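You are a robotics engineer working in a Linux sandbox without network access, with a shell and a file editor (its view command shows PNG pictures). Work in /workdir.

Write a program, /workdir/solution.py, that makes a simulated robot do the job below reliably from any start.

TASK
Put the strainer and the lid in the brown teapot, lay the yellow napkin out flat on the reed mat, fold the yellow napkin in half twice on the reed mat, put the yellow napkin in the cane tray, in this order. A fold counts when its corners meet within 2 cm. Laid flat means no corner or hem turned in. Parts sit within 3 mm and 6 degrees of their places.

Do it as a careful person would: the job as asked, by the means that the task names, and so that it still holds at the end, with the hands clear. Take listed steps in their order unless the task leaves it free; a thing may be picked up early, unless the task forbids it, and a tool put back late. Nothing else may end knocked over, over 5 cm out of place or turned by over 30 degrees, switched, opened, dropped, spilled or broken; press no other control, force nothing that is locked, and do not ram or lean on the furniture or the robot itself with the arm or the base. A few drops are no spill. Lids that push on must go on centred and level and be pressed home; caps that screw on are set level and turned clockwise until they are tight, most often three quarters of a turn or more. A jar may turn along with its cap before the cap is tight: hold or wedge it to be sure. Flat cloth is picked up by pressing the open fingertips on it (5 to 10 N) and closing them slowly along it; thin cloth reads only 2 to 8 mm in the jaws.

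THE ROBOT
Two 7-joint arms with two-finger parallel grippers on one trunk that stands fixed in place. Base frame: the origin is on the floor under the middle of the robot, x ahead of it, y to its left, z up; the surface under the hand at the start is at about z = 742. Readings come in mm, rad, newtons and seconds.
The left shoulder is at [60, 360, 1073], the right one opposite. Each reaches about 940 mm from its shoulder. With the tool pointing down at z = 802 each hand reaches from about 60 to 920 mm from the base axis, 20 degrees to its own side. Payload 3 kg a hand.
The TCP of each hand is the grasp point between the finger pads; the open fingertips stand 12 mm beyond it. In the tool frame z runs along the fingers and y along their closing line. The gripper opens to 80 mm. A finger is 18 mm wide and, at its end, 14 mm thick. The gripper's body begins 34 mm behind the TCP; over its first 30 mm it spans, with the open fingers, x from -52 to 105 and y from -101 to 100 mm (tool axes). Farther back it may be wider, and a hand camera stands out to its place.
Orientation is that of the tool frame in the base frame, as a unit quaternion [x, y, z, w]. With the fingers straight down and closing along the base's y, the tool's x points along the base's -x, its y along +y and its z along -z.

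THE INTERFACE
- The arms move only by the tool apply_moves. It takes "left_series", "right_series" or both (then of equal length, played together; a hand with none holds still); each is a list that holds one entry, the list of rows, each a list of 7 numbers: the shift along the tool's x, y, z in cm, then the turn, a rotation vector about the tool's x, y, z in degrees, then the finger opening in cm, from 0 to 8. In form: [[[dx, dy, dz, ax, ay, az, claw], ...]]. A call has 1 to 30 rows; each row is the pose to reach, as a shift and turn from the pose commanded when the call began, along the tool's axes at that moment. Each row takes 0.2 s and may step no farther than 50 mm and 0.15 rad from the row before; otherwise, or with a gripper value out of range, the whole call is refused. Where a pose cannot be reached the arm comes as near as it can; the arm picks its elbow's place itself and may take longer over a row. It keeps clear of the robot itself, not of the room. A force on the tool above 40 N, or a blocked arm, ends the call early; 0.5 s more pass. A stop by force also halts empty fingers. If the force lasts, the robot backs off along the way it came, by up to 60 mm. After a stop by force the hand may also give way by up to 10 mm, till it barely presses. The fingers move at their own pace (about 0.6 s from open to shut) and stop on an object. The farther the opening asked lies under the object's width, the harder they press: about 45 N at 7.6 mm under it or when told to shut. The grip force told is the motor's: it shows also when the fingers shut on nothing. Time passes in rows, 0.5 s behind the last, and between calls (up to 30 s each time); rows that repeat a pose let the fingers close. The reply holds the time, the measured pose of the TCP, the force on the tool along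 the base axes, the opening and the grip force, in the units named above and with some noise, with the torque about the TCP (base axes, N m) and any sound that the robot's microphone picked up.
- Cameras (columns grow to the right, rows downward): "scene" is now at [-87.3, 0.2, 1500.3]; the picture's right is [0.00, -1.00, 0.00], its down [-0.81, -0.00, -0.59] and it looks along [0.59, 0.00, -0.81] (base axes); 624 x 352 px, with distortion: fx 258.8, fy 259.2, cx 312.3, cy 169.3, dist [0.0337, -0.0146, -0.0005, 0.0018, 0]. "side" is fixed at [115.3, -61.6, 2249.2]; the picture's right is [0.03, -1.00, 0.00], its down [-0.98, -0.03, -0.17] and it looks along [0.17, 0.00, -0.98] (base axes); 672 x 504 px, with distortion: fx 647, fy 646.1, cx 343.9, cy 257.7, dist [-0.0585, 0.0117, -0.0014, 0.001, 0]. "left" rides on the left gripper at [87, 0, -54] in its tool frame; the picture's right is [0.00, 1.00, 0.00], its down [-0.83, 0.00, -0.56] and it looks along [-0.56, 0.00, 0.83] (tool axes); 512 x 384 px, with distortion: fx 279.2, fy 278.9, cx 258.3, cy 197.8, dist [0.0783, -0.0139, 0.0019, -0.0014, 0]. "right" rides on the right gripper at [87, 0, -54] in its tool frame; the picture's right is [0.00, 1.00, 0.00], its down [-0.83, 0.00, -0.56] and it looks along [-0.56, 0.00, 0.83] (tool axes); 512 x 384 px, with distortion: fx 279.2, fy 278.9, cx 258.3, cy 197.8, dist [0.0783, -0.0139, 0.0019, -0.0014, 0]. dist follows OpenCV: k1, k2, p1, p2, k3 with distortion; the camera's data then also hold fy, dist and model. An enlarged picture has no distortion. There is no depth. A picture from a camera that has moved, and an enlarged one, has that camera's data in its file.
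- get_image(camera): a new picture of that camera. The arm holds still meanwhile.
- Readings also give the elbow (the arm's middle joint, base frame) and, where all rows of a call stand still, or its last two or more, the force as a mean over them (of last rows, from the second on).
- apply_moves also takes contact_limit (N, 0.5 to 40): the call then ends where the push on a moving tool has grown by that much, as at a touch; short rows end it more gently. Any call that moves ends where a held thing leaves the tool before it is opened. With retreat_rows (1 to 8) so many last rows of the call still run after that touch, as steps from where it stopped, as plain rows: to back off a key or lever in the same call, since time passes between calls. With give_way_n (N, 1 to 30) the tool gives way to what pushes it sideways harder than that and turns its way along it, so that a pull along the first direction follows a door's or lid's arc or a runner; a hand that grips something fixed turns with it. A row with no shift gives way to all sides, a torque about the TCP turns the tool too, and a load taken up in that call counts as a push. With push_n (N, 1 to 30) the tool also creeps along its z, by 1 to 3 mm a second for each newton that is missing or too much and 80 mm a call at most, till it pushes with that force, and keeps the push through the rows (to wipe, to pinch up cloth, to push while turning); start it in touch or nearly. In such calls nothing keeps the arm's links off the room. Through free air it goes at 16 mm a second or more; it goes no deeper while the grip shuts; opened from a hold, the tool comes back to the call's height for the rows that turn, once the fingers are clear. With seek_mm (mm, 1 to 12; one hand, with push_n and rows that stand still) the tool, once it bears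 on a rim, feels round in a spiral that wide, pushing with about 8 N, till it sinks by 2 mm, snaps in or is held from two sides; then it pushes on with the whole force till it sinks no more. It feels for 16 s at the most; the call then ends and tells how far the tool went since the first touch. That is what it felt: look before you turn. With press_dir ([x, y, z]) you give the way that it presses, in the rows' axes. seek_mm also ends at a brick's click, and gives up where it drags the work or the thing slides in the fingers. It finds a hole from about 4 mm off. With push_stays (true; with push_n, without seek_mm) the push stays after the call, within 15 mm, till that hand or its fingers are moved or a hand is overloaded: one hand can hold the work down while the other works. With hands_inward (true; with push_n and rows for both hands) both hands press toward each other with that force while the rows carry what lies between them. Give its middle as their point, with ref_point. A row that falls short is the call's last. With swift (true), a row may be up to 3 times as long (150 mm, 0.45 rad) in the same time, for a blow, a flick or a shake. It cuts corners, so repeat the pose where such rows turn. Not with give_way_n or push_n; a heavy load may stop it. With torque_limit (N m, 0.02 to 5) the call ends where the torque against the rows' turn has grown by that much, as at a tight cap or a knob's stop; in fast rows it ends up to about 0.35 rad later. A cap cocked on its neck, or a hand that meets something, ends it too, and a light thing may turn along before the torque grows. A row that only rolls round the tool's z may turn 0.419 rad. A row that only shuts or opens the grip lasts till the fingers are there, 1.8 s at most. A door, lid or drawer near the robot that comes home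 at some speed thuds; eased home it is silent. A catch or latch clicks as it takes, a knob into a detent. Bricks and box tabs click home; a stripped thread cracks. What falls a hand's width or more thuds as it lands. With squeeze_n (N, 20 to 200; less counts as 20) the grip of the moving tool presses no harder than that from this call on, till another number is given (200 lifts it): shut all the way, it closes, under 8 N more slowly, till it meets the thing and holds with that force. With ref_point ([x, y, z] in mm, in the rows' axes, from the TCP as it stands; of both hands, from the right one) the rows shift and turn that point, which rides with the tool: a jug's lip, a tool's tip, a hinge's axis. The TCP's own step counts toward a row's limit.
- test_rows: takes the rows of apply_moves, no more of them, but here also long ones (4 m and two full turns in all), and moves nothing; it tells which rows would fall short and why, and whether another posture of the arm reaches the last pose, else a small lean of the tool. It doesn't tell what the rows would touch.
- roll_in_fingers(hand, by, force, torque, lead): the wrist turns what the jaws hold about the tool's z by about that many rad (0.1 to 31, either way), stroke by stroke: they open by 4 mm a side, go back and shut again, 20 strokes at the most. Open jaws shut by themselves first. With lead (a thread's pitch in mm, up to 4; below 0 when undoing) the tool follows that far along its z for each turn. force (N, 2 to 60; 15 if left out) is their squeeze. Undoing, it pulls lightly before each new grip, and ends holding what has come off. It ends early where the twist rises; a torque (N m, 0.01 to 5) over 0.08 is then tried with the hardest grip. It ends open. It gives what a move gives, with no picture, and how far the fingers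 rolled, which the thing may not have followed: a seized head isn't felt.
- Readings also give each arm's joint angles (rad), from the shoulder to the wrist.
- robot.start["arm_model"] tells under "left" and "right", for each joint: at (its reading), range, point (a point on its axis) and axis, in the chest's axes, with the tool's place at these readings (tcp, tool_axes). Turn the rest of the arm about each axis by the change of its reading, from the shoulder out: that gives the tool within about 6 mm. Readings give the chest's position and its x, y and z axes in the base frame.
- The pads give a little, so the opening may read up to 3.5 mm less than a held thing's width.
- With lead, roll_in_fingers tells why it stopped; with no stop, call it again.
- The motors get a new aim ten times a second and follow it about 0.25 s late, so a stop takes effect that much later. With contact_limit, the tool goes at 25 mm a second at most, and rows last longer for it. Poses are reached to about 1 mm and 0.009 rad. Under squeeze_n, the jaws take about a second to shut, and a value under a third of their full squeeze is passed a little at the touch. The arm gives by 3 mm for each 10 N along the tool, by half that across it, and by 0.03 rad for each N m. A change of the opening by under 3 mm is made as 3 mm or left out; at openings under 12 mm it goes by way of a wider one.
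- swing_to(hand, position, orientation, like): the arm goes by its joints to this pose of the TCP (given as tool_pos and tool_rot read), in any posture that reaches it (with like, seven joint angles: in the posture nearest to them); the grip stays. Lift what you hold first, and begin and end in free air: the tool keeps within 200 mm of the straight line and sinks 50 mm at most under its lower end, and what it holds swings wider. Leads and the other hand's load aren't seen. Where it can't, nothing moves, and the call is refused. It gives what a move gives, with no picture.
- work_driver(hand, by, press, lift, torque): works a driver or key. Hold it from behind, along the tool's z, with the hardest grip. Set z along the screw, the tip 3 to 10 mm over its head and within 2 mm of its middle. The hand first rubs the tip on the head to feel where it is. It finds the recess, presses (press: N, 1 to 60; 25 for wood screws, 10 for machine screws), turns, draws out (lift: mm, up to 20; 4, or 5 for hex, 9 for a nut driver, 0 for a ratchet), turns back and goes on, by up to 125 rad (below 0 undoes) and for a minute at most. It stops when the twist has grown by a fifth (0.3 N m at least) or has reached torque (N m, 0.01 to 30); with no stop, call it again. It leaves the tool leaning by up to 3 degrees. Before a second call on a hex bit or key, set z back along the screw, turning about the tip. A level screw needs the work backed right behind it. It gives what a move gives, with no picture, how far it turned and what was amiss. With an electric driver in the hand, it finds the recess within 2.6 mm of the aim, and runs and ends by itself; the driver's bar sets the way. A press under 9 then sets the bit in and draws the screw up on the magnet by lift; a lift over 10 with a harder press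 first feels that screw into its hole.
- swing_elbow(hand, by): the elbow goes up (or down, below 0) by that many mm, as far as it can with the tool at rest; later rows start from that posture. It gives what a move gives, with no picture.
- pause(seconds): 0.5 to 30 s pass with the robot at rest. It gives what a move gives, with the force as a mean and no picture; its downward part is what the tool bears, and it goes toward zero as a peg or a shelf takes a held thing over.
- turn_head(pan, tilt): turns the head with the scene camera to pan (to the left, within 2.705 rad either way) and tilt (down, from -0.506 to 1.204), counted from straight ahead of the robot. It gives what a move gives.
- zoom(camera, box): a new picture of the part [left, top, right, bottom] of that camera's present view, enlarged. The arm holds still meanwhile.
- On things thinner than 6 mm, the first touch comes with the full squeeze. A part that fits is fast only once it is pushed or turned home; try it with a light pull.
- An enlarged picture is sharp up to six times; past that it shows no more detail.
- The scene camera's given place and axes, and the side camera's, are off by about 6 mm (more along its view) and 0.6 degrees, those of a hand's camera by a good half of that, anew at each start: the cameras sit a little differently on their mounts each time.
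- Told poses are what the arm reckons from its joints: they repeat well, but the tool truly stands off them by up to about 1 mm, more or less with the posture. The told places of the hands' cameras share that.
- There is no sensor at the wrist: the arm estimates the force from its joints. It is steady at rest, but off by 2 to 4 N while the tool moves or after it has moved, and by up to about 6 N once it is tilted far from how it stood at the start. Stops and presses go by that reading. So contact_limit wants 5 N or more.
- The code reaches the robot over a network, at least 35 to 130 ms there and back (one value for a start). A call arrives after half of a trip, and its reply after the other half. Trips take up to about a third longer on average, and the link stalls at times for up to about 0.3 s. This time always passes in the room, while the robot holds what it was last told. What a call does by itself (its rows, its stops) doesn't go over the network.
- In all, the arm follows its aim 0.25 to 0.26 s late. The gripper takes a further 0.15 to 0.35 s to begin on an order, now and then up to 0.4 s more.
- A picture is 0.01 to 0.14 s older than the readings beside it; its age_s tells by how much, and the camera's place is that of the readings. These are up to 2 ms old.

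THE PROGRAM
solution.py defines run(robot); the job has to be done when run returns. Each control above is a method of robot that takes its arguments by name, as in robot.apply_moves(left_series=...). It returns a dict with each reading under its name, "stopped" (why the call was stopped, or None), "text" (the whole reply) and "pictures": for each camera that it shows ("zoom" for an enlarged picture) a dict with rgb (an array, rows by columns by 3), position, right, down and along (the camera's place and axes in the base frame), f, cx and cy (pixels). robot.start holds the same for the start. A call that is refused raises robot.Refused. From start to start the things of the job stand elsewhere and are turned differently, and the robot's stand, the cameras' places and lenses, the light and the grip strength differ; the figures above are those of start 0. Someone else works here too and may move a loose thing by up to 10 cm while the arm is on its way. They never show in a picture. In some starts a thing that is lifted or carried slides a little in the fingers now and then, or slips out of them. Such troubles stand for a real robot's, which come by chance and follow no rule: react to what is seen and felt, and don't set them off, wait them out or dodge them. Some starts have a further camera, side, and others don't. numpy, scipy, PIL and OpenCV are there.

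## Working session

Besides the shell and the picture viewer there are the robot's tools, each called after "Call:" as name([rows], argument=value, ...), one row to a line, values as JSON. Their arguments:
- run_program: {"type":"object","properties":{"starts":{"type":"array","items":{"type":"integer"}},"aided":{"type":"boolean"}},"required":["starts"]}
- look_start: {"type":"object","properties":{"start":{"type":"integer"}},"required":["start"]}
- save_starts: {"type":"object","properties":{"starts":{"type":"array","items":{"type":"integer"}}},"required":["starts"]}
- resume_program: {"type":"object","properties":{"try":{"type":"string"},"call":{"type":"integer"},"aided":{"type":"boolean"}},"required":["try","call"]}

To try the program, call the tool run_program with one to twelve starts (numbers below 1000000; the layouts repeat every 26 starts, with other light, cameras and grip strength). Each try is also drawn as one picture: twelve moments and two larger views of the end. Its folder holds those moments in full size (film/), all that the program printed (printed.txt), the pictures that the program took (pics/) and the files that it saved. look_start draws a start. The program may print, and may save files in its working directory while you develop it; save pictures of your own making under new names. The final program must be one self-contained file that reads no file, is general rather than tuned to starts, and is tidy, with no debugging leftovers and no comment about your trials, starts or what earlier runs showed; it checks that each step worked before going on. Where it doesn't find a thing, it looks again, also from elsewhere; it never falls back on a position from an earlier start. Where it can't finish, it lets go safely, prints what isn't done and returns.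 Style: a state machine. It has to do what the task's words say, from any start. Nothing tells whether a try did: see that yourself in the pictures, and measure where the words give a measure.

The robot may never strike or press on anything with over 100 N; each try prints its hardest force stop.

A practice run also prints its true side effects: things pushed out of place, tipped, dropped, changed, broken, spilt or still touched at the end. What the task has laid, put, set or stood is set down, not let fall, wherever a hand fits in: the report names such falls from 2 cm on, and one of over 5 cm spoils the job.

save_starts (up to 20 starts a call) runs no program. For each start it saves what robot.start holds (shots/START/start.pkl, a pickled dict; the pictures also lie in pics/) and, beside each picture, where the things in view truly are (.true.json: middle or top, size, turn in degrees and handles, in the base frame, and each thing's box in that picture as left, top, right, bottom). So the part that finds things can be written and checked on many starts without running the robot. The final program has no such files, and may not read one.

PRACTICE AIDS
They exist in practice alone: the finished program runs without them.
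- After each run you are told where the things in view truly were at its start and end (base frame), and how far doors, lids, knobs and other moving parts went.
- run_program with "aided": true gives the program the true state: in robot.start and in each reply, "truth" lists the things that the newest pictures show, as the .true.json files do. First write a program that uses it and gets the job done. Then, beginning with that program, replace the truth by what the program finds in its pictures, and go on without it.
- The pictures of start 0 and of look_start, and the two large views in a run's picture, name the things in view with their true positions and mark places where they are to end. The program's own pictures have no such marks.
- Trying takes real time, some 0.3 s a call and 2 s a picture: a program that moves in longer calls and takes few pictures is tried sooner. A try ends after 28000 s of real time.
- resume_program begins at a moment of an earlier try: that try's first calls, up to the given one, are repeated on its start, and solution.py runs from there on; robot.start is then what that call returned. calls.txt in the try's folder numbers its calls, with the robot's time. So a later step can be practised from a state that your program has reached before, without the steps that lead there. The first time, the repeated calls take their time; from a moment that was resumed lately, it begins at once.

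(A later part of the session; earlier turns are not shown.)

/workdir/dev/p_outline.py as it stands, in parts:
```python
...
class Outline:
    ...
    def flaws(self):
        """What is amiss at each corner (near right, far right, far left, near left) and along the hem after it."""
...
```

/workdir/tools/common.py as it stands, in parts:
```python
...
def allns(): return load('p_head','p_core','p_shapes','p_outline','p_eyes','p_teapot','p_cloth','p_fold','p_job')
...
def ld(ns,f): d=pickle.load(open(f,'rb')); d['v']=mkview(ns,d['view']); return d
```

View /tmp/m.png

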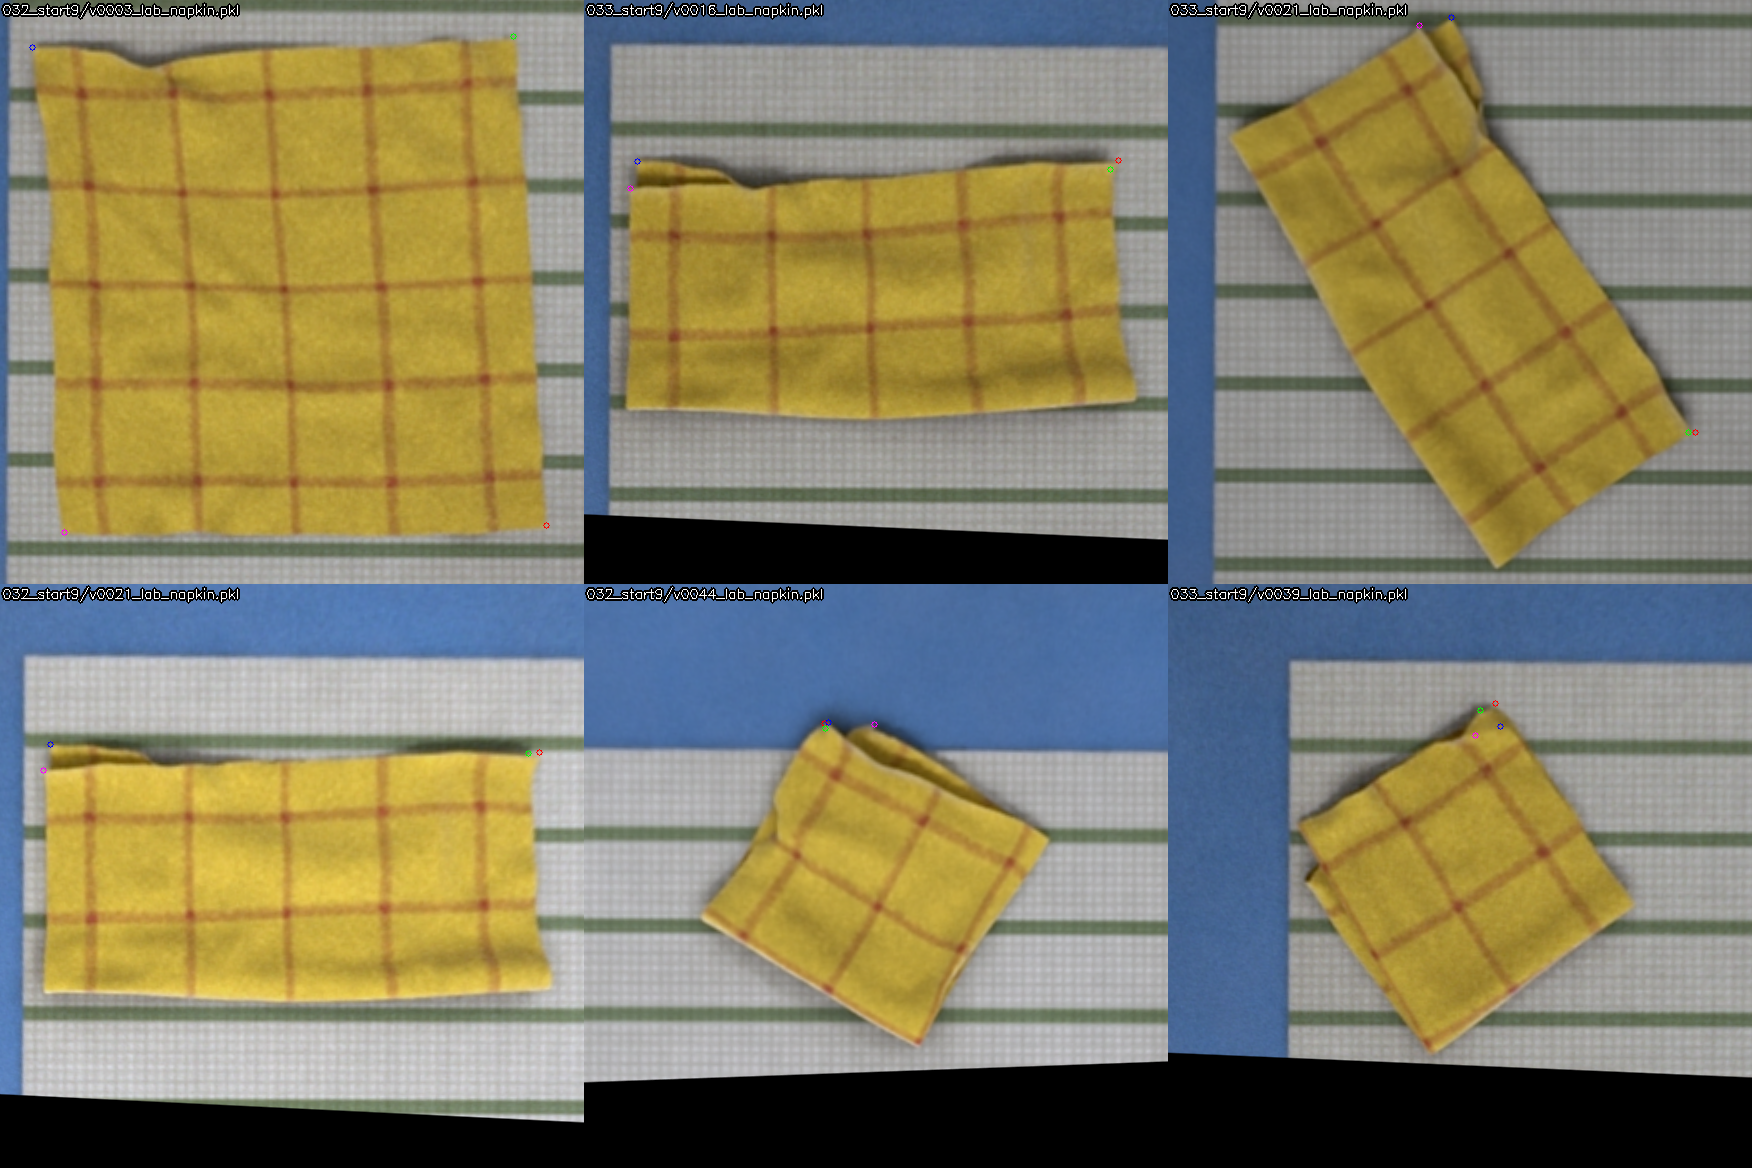

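```bash
cd /workdir; sed -n 110,169p dev/p_eyes.py; cat dev/p_shapes.py | sed -n 1,115p; grep -h "   mat" runs/028*/log.txt | cut -c1-200; cat dev/x_again.py dev/x_until.py
```

```text
            middle, _, share = find_rectangle(self.eyes.view("scene"), MAT, at([650, 0], MAT_Z), np.array([550, 750]), yaws)
            if share < 0.55:
                continue
            views = [(h, self.eyes.view(self.eyes.go_over(middle, h, yaw)))
                     for h, yaw in (("right", 0), ("right", 90), ("left", -90), ("left", 0))]
            middle, yaw, _ = find_rectangle(views[0][1], MAT, middle, 320, yaws)
            self.mat, errors, share = calibrate(views, MAT, middle, yaw)
            if share > 0.8:
                self.eyes.errors.update(errors)
                for hand, view in views:
                    plan = Plan(view, self.mat, 200, MAT_Z, 4.0)
                    red, yellow = np.median(tint(plan.rgb[plan.seen]), 0)
                    self.eyes.gains[hand] = np.exp([-red, 0.0, yellow])
                return
        raise Stuck("the reed mat was not found")

    def find_tray(self):
        """Finds the cane tray beside the mat, and the teapot by its mouth or by what is in it."""
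        for shift, yaw in (((0, -350), 90), ((-30, -350), 0), ((-70, -480), 0)):
            near = at(self.mat + shift, TRAY_RIM_Z)
            view = self.eyes.view(self.eyes.go_over(near, "right", yaw))
            middle, self.tray_yaw, share = find_rectangle(view, TRAY, near, 330, range(-30, 31, 3))
            self.tray = middle[:2]
            pot = self.pot_in(view, self.tray, 300)
            self.pot = self.pot if pot is None else pot
            if share > 0.4 and self.pot is not None:
                return
        raise Stuck("the cane tray with the teapot was not found")

    def pot_in(self, view, near, half):
        for thing, z in ((STRAINER.look, STRAINER.seat), (MOUTH, TRAY_Z)):
            foot = find_round(view, thing, near, half, lambda _: z)
            if foot is not None:
                return foot[:2]
        return None

    def in_tray(self, points, margin=0.0):
        local = (np.asarray(points)[..., :2] - self.tray) @ turn(UP, self.tray_yaw)[:2, :2]
        return (np.abs(local) < TRAY_SIZE / 2 + margin).all(-1)

    def on_mat(self, points, margin=0.0):
        return (np.abs(np.asarray(points)[..., :2] - self.mat) < MAT_HALF + margin).all(-1)

    def floor(self, spot):
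        return MAT_Z if self.on_mat(spot, 8) else TRAY_Z if self.in_tray(spot) else TABLE_Z

    def has_room(self, position, rotation):
        """True if the gripper's body keeps clear of the table and the teapot."""
        lowest = position[2] + min(rotation[2] @ (x, y, -34) for x in (-52, 105) for y in (-101, 101))
        x, y, _ = (at(self.pot, position[2] + 34) - position) @ rotation
        return lowest > MAT_Z and np.hypot(max(-52 - x, x - 105, 0), max(abs(y) - 101, 0)) >= np.interp(lowest, (830, 850, 875), (98, 45, 0))

    def places(self, first):
        """Where to look for a thing: where it was last, then all over the table."""
        shifts = ((70, 340), (0, 0), (0, -350), (250, 300), (-100, 430), (250, -100))
        return ([] if first is None else [first[:2]]) + [self.mat + shift for shift in shifts]

    def napkin_in(self, view, near, half, scale=1.0):
        plan = Plan(view, near, half, self.floor(near) + 1, scale)
        return Outline(plan, self.in_tray(plan.grid, 12))


# ---------------------------------------------------------------- seeing rigid things

# A level edge: points about its middle, their outward normals, and a shade that rises across it.
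Shape = namedtuple("Shape", "points normals shade")


def blueness(rgb):
    return (rgb[..., 2] - rgb[..., 0]) / (rgb.mean() + 10)


def brightness(rgb):
    return np.sqrt(rgb.mean(-1) / (rgb.mean() + 10))


def darkness(rgb):
    return -3 * brightness(rgb)


def not_brown(rgb):
    light = np.log(rgb + 8)
    return 2 * (light[..., 1] - light[..., 0])


def circle(radius, shade):
    normals = along(np.arange(0, 360, 4.0)).T
    return Shape(radius * normals, normals, shade)


def rectangle(size, shade):
    normals = along(np.repeat([0, 90, 180, 270], 40)).T
    slide = np.tile(np.linspace(-0.85, 0.85, 40), 4)[:, None] * normals[:, ::-1]
    return Shape((normals + slide) * size / 2, normals, shade)


def turned(shape, yaw):
    rotation = turn(UP, yaw)[:2, :2]
    return Shape(shape.points @ rotation.T, shape.normals @ rotation.T, shape.shade)


def match(plan, shape):
    """For each place in the plan, the share of the shape's edge that is seen when it is put there."""
    slope = np.array(np.gradient(cv2.GaussianBlur(shape.shade(plan.rgb), (0, 0), 1.0)))
    slope *= cv2.erode(plan.seen.astype(np.uint8), np.ones((5, 5))) / (np.linalg.norm(slope, axis=0) + 0.04)
    cells = np.round(shape.points / plan.scale).astype(int)
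    half = np.abs(cells).max()
    kernels = np.zeros((2, 2 * half + 1, 2 * half + 1), np.float32)
    for kernel, part in zip(kernels, shape.normals.T):
        np.add.at(kernel, tuple((cells + half).T), part / len(cells))
    return sum(cv2.filter2D(s, -1, k, borderType=cv2.BORDER_CONSTANT) for s, k in zip(slope, kernels))


def best_place(plan, score):
    return plan.points(np.unravel_index(score.argmax(), score.shape)[::-1]), float(score.max())


def edge_pixels(view, shape, middle, reach):
    """Where the shade rises most within reach of each point of the shape: the pixels and whose they are."""
    steps = np.linspace(-reach, reach, 41)
    probes = middle[:2] + shape.points[:, None] + steps[:, None] * shape.normals[:, None]
    uv = view.pixels(np.dstack([probes, np.full(probes.shape[:2], middle[2])])).astype(np.float32)
    rise = gaussian_filter1d(cv2.remap(shape.shade(view.rgb), uv[..., 0], uv[..., 1], cv2.INTER_LINEAR), 2.0, order=1)
    rise *= ((uv > 1) & (uv < view.size - 2)).all((1, 2))[:, None]
    top = rise.max(1)
    index = np.flatnonzero((top > 0.3 * np.percentile(top, 85)) & (top > 0) & (np.abs(rise.argmax(1) - 20) < 18))
    weight = np.maximum(rise[index] - 0.7 * top[index, None], 0) * (np.abs(np.arange(41) - rise[index].argmax(1)[:, None]) < 7)
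    return (uv[index] * weight[..., None]).sum(1) / weight.sum(1)[:, None], index


def edge_misses(view, pixels, shape, index, middle):
    return ((view.on_plane(pixels, middle[2]) - middle[:2] - shape.points[index]) * shape.normals[index]).sum(1)


def fit_circle(view, shape, middle, give):
    """The circle's middle, its height free by about give mm, and the share of its edge that fits."""
    guess = middle = np.array(middle, float)
    for reach in (5.0, 2.5):
        pixels, index = edge_pixels(view, shape, middle, reach)
        if len(index) < 12:
            return middle, 0.0
        fit = least_squares(lambda m: np.r_[edge_misses(view, pixels, shape, index, m), (m[2] - guess[2]) / give],
                            middle, loss="cauchy", f_scale=0.5)
        middle = fit.x
    return middle, float((np.abs(fit.fun[:-1]) < 0.8).sum() / len(shape.points))


def find_rectangle(view, shape, near, half, yaws):
    """The middle and yaw of the rectangle, and the share of its edge that is seen."""
    plan = Plan(view, near, half, near[2], 5.0)
    (middle, share), yaw = max(((best_place(plan, match(plan, turned(shape, yaw))), yaw) for yaw in yaws),
                               key=lambda found: found[0][1])
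    return at(middle, near[2]), yaw, share


def calibrate(views, shape, middle, yaw):
    """Fits the mat's place and the mounting errors of both hand cameras to the mat's edges in all views."""
    likely = np.r_[np.tile([2.5, 2.5, 4.5, 0.22, 0.22, 0.22], 2), np.full(3 * len(views), 0.6)]

    def mounts(x):
        return {"left": x[3:9], "right": x[9:15]}

    def corrected(x):
        return [view.remounted(mounts(x)[hand] + np.r_[sway, 0, 0, 0])
                for (hand, view), sway in zip(views, x[15:].reshape(-1, 3))]

    def misses(x):
        return np.concatenate([edge_misses(view, pixels, turned(shape, x[2]), index, at(x, middle[2])) / 1.5
                               for view, (pixels, index) in zip(corrected(x), edges) if len(index)])

    x = np.r_[middle[:2], yaw, np.zeros(len(likely))]
    for reach in (22.0, 7.0):
        edges = [edge_pixels(view, turned(shape, x[2]), at(x, middle[2]), reach) for view in corrected(x)]
        x = least_squares(lambda v: np.r_[np.arctan(misses(v)), v[3:] / likely], x).x
    return x[:2], mounts(x), float(np.mean(np.abs(misses(x)) < 0.7))
[9 13s 18]    mat [465.5 -19.9] [465.0, -20.0, 742.0] [ 1.1  0.8  0.7 -0.3 -0.   0.2] [-1.2  0.1 -4.1 -0.1 -0.  -0.2]
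[9 14s 20]    mat [ 614.7 -120.5] [615.0, -120.0, 742.0] [ 2.4  0.4 -3.1 -0.1 -0.3 -0. ] [-0.2 -0.   4.3 -0.1 -0.  -0. ]
[9 14s 19]    mat [564.7 -20.8] [565.0, -20.0, 742.0] [-0.   2.3  3.9 -0.  -0.1 -0.1] [ 0.1 -1.  -4.9 -0.1 -0.1  0.1]
[9 14s 18]    mat [564.6 -69.4] [565.0, -70.0, 742.0] [-1.5  4.2  5.4  0.2  0.1  0.1] [ 2.6 -1.1 -4.  -0.3 -0.1 -0.1]
[9 14s 20]    mat [ 615.5 -118.6] [615.0, -120.0, 742.0] [-1.1  3.7  0.1  0.1 -0.   0.2] [ 4.5  1.5 -0.   0.3 -0.2 -0.2]
[9 13s 19]    mat [616.4 -19.4] [615.0, -20.0, 742.0] [-0.6  5.8 -1.2  0.5 -0.1  0.2] [ 2.   2.   2.8  0.3 -0.3 -0.3]
[9 15s 21]    mat [615.4  31.3] [615.0, 30.0, 742.0] [-0.   2.4 -0.3  0.3  0.  -0.2] [ 0.4  0.6  6.9 -0.1  0.   0.2]
[9 14s 18]    mat [ 614.2 -120.4] [615.0, -120.0, 742.0] [-1.1  0.  -3.4  0.1  0.2 -0. ] [-0.4 -1.9  0.3 -0.1  0.2  0. ]
[9 14s 18]    mat [ 564.3 -120.4] [565.0, -120.0, 742.0] [-0.2  2.9 -3.7  0.4  0.1  0. ] [-2.1  1.1 -1.9  0.3  0.1  0. ]
[9 14s 20]    mat [465.1 -70. ] [465.0, -70.0, 742.0] [ 1.4 -3.1  3.3 -0.3  0.1  0.3] [ 0.9 -0.6  2.5 -0.  -0.  -0.3]
[9 15s 20]    mat [ 565.1 -168.7] [565.0, -170.0, 742.0] [ 4.   3.   1.   0.2 -0.3  0.2] [ 0.   1.8 -3.8 -0.3  0.1 -0.2]
[9 15s 20]    mat [ 664.7 -269.6] [665.0, -270.0, 742.0] [-4.   0.3  8.9 -0.1 -0.2 -0. ] [ 0.2  1.2 -1.7  0.3 -0.  -0.3]
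HOOK['again']=True
HOOK['until']='spread'
```

```bash
cd /workdir; cat dev/p_teapot.py
```

```text
# ---------------------------------------------------------------- the strainer and the lid

class TeapotStates:
    """The left hand fetches a part to the mat, the right hand seats it in the teapot."""

    LOW_CARRY = 16.0

    def find_part(self):
        self.count("finding the " + self.part.name, 10)
        for place in self.table.places(self.spot):
            view = self.eyes.view(self.eyes.go_over(at(place, MAT_Z)))
            self.spot = find_round(view, self.part.look, place, 330, self.table.floor, self.table.pot)
            if self.spot is not None:
                self.note_clutter(view, place)
                return self.pick_part
        raise Stuck(f"the {self.part.name} was not found standing on the table")

    def note_clutter(self, view, place):
        """Notes what a carried part has to keep clear of, as (point, room, height)."""
        napkin = self.table.napkin_in(view, place, 380, 2.0)
        lid = find_round(view, LID.look, place, 330, self.table.floor, self.table.pot) if self.part is STRAINER else None
        if napkin.found:
            self.napkin_at = napkin.middle
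            self.clutter["napkin"] = [(point, 45.0, 65.0) for point in napkin.edge[::15]]
        if lid is not None:
            self.clutter["lid"] = [(lid[:2], 85.0, LID.height)]

    def lift_over(self, points):
        """How high a part has to be carried along these points."""
        heights = [height for things in self.clutter.values() for point, room, height in things
                   if np.linalg.norm(points - point, axis=1).min() < room]
        return self.LOW_CARRY + max(heights + [TRAY_RIM_Z - TABLE_Z] * int(self.table.in_tray(points, 35).any()), default=0.0)

    def grasp_point(self, spot, rotation):
        return spot + (self.part.grip - 6) * UP - 6 * rotation[:, 2] + 6 * rotation[2, 0] * rotation[:, 0]

    def choose_hand(self):
        """The right hand, held as the teapot needs it, if it reaches the part so; else the left."""
        rotation = self.arms.leaned("right", at(self.table.pot, 840), tool(90))
        if self.arms.spare("right", self.grasp_point(self.spot, rotation), rotation) > 0:
            return "right", rotation
        bearing = self.arms.bearing("left", self.spot)
        options = [tool(bearing)] + [tool(bearing - 180, -tilt) for tilt in range(4, 49, 2)]
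        return "left", next((r for r in options if self.arms.spare("left", self.grasp_point(self.spot, r), r) > -6), options[-1])

    def pick_part(self):
        self.count("gripping the " + self.part.name, 14)
        arms, part = self.arms, self.part
        self.hand, rotation = hand, _ = self.choose_hand()
        hover, back = self.grasp_point(self.spot, rotation) - 75 * rotation[:, 2], -rotation[:, 2]
        above = at(hover, max(hover[2], SAFE_HEIGHT))
        arms.travel({hand: To(above, arms.leaned(hand, above, rotation), part.claw),
                     other(hand): self.eyes.parked(other(hand), self.spot)})
        arms.move({hand: [To(hover, rotation)]}, rest=1)
        seen = self.see_part(hand, 75)
        if seen is None:
            return self.find_part
        moved, self.spot = dist(seen, self.spot), seen
        if moved > 25:
            return self.pick_part
        grasp = self.grasp_point(seen, rotation)
        grasp += at(unit(back[:2]), 0) * np.clip(-arms.spare(hand, grasp, rotation) - 18, 0, 14)
        arms.move({hand: [To(grasp + 30 * back, step=25)]})
        arrived = arms.move({hand: [To(grasp, step=5)]}, contact_limit=7)
        still = self.see_part(hand, 45, least=0.26)
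        if arrived and still is not None and dist(still, seen) < 8:
            offset = seen - arms.pose(hand)[0]
            self.foot = offset - rotation[:, 1] * (offset @ rotation[:, 1])
            arms.move({hand: [To(claw=0.0), To()]}, squeeze_n=25)
            if self.holds_part():
                return self.seat_part if hand == "right" else self.set_part_on_mat
        self.let_part_go()
        return self.pick_part

    def on_pot(self, spot):
        return dist(spot[:2], self.table.pot) < 30

    def see_part(self, hand, half, **options):
        view = self.eyes.close_up(hand, self.spot + self.part.look.height * UP, half)
        if self.on_pot(self.spot):
            return self.lid_on_pot(view)
        return find_round(view, self.part.look, self.spot, half, self.table.floor, self.table.pot, **options)

    def lid_on_pot(self, view):
        """The foot of the lid on the teapot, by its knob or else by its rim."""
        found = (find_round(view, look, self.table.pot, 25, lambda _: LID.seat, least=least) for look, least in ((KNOB, 0.6), (SEATED_LID, 0.35)))
        return next((foot for foot in found if foot is not None), None)

    def holds_part(self):
        return abs(self.arms.opening(self.hand) - self.part.width) < 3

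    def let_part_go(self):
        position, rotation = self.arms.aim[self.hand]
        self.arms.move({self.hand: [To(claw=self.part.claw), To(), To(position - 70 * rotation[:, 2], step=25)]}, squeeze_n=200)

    def carry(self, *feet, step=28.0, **options):
        """Takes the part's foot through these points. True if it is still in the fingers."""
        self.arms.move({self.hand: [To(foot - self.foot, step=step) for foot in feet]}, **options)
        self.spot = self.arms.pose(self.hand)[0] + self.foot
        return self.holds_part()

    def part_slipped(self):
        self.arms.move({self.hand: [To(self.arms.shifted(self.hand, 50 * UP), step=25)]}, squeeze_n=200)
        return self.check_seat if dist(self.spot[:2], self.table.pot) < 90 else self.find_part

    def set_part_on_mat(self):
        """Puts the part down where both hands reach it."""
        def way(goal):
            return np.linspace(start[:2], goal, 25)

        start = self.spot
        goals = [self.table.mat + (x, y) for x in range(-150, 151, 30) for y in range(-60, 151, 30)]
        goal = min(goals, key=lambda g: dist(g, (590, -20)) + 3 * self.lift_over(way(g)) + 30 * self.lift_over(g[None]))
        height = TABLE_Z + self.lift_over(way(goal))
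        if not (self.carry(at(start[:2] + 5 * unit(goal - start[:2]), height), step=12)
                and self.carry(at(goal, height), at(goal, MAT_Z + 13))
                and self.carry(at(goal, MAT_Z - 5), step=4, contact_limit=5)):
            return self.part_slipped
        self.let_part_go()
        self.spot = at(goal, MAT_Z)
        return self.pick_part

    def seat_part(self):
        """Carries the part low to the teapot, looks at its mouth, and lowers the part until it bears."""
        part, table = self.part, self.table
        start, over = self.spot, (825.0 if part is STRAINER else STRAINER.seat + STRAINER.height) + 20
        gate = table.pot + unit(start[:2] - table.pot) * min(210, dist(start[:2], table.pot))
        low = max(TABLE_Z + self.lift_over(np.linspace(start[:2], gate, 25)), start[2] + self.LOW_CARRY)
        if not (self.carry(at(start, low), step=12) and self.carry(at(gate, low), at(gate, over))):
            return self.part_slipped
        for _ in range(2):
            if not self.carry(at(table.pot + (0, 50), over), rest=1):
                return self.part_slipped
            pot = table.pot_in(self.eyes.close_up("right", at(table.pot, over - 22), 60), table.pot, 60)
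            if pot is None:
                break
            table.pot = pot
            if not self.carry(at(pot, over - 2), step=20):
                return self.part_slipped
            self.arms.settle("right")
            aim = self.arms.aim["right"][0] + self.foot
            if not self.carry(at(aim, part.seat - 6), step=5, contact_limit=6):
                return self.part_slipped
            if -4 < self.spot[2] - part.seat < (20 if part is STRAINER else 4.5):
                self.let_part_go()
                return self.check_seat
            if not self.carry(at(aim, over), step=12):
                return self.part_slipped
        return self.put_part_back if self.carry(at(table.pot + (0, 210), over)) else self.part_slipped

    def put_part_back(self):
        following = self.set_part_on_mat()
        self.table.find_tray()
        return following

    def check_seat(self):
        table = self.table
        view = self.eyes.close_up(self.eyes.go_over(at(table.pot, 840), "right", 90, 170), at(table.pot, 840), 70)
        ring = find_round(view, STRAINER.look, table.pot, 70, lambda _: STRAINER.seat)
        if self.part is STRAINER and ring is not None:
            table.pot, self.part = ring[:2], LID
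            self.spot = None
            self.clutter.pop("lid", None)
            self.done("put the strainer in the teapot")
            return self.find_part
        lid = self.lid_on_pot(view) if self.part is LID and ring is None else None
        if lid is None:
            return self.find_part
        if dist(lid[:2], table.pot) > 2.6:
            self.spot = lid
            return self.pick_part
        self.done("put the lid on the teapot")
        return self.spread
```

```bash
cd /workdir; cat > tools/quaderr.py <<'EOF'
import sys; sys.path.insert(0,'/workdir/tools')
from common import *
ns=allns(); np.set_printoptions(precision=1)
R=[]
for run in sorted(glob.glob(f'/workdir/runs/{sys.argv[1]}*')):
    rows=[]
    for f in sorted(glob.glob(run+'/v*napkin.pkl')):
        d=ld(ns,f); T=d['truth']['yellow napkin']
        if T['lies_open']<0.95: continue
        C=np.array(T['own_corners'],float); p=ns['Plan'](d['v'],d['c'],280,743.); o=ns['Outline'](p,np.zeros(p.seen.shape,bool))
        fl=o.flaws()
        if max(x.size for x in fl)>0: continue
        Q=np.array([x.point for x in fl[::2]]); I=[np.linalg.norm(C[:,:2]-q,axis=1).argmin() for q in Q]
        tip=np.array([min(o.corners,key=lambda c:np.linalg.norm(c.tip-q)).tip for q in Q])
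        rows.append(np.c_[Q-C[I,:2],tip-C[I,:2],C[I,2]-742])
    if rows:
        r=np.array(rows); R.append(r); print(run[-7:],len(r),d['hand'],'quad mean',r[:,:,:2].mean((0,1)),'tip mean',r[:,:,2:4].mean((0,1)))
R=np.concatenate(R)
for k in range(4):
    low=R[:,k,4]<5; print(k,low.sum(),R[low,k].mean(0),R[low,k].std(0),'| high',(~low).sum(),R[~low,k].mean(0),R[~low,k].std(0))
EOF
python3 tools/quaderr.py 028
```

```text
start53 2 left quad mean [1.1 1.4] tip mean [  2.2 -34.5]
start55 1 left quad mean [-1.3  0.2] tip mean [0.7 1.2]
start59 1 right quad mean [-0.4 -1.2] tip mean [-0.5 -1.1]
start61 2 left quad mean [0.5 0.1] tip mean [-0.9 -0.4]
start63 4 right quad mean [-0.   1.8] tip mean [ 0.4 -0.4]
start66 1 left quad mean [0.7 2.4] tip mean [0.4 2. ]
start67 1 left quad mean [1.2 3.1] tip mean [1.8 1.6]
start69 2 right quad mean [ 1.6 -1.2] tip mean [ 0.3 -0. ]
start73 1 left quad mean [ 0.7 -0.9] tip mean [-0.3 -0.4]
0 10 [-3.4 -2.1 -0.8 -0.4  2. ] [2.1 1.5 2.4 1.9 1.1] | high 5 [-2.9 -2.2 -1.  -1.4  9.6] [1.6 2.  1.2 1.5 1.5]
1 12 [ 1.7 -2.3 -0.7  0.   1.6] [1.4 2.6 2.5 2.3 0.9] | high 3 [ 2.3  0.4  4.2 -2.1  9. ] [0.6 0.9 0.6 1.4 2.2]
2 9 [  5.1   6.1   3.  -29.6   1.6] [ 2.   3.4  3.9 89.7  1.1] | high 6 [ 6.4  2.5  2.8  1.3 10. ] [4.6 3.5 2.5 1.  4.1]
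3 13 [-1.9  1.9 -0.1 -0.4  1.8] [2.  1.9 1.8 2.1 0.9] | high 2 [-5.   5.3 -2.8  4.1 13. ] [3.  0.1 2.4 2.2 7. ]
```

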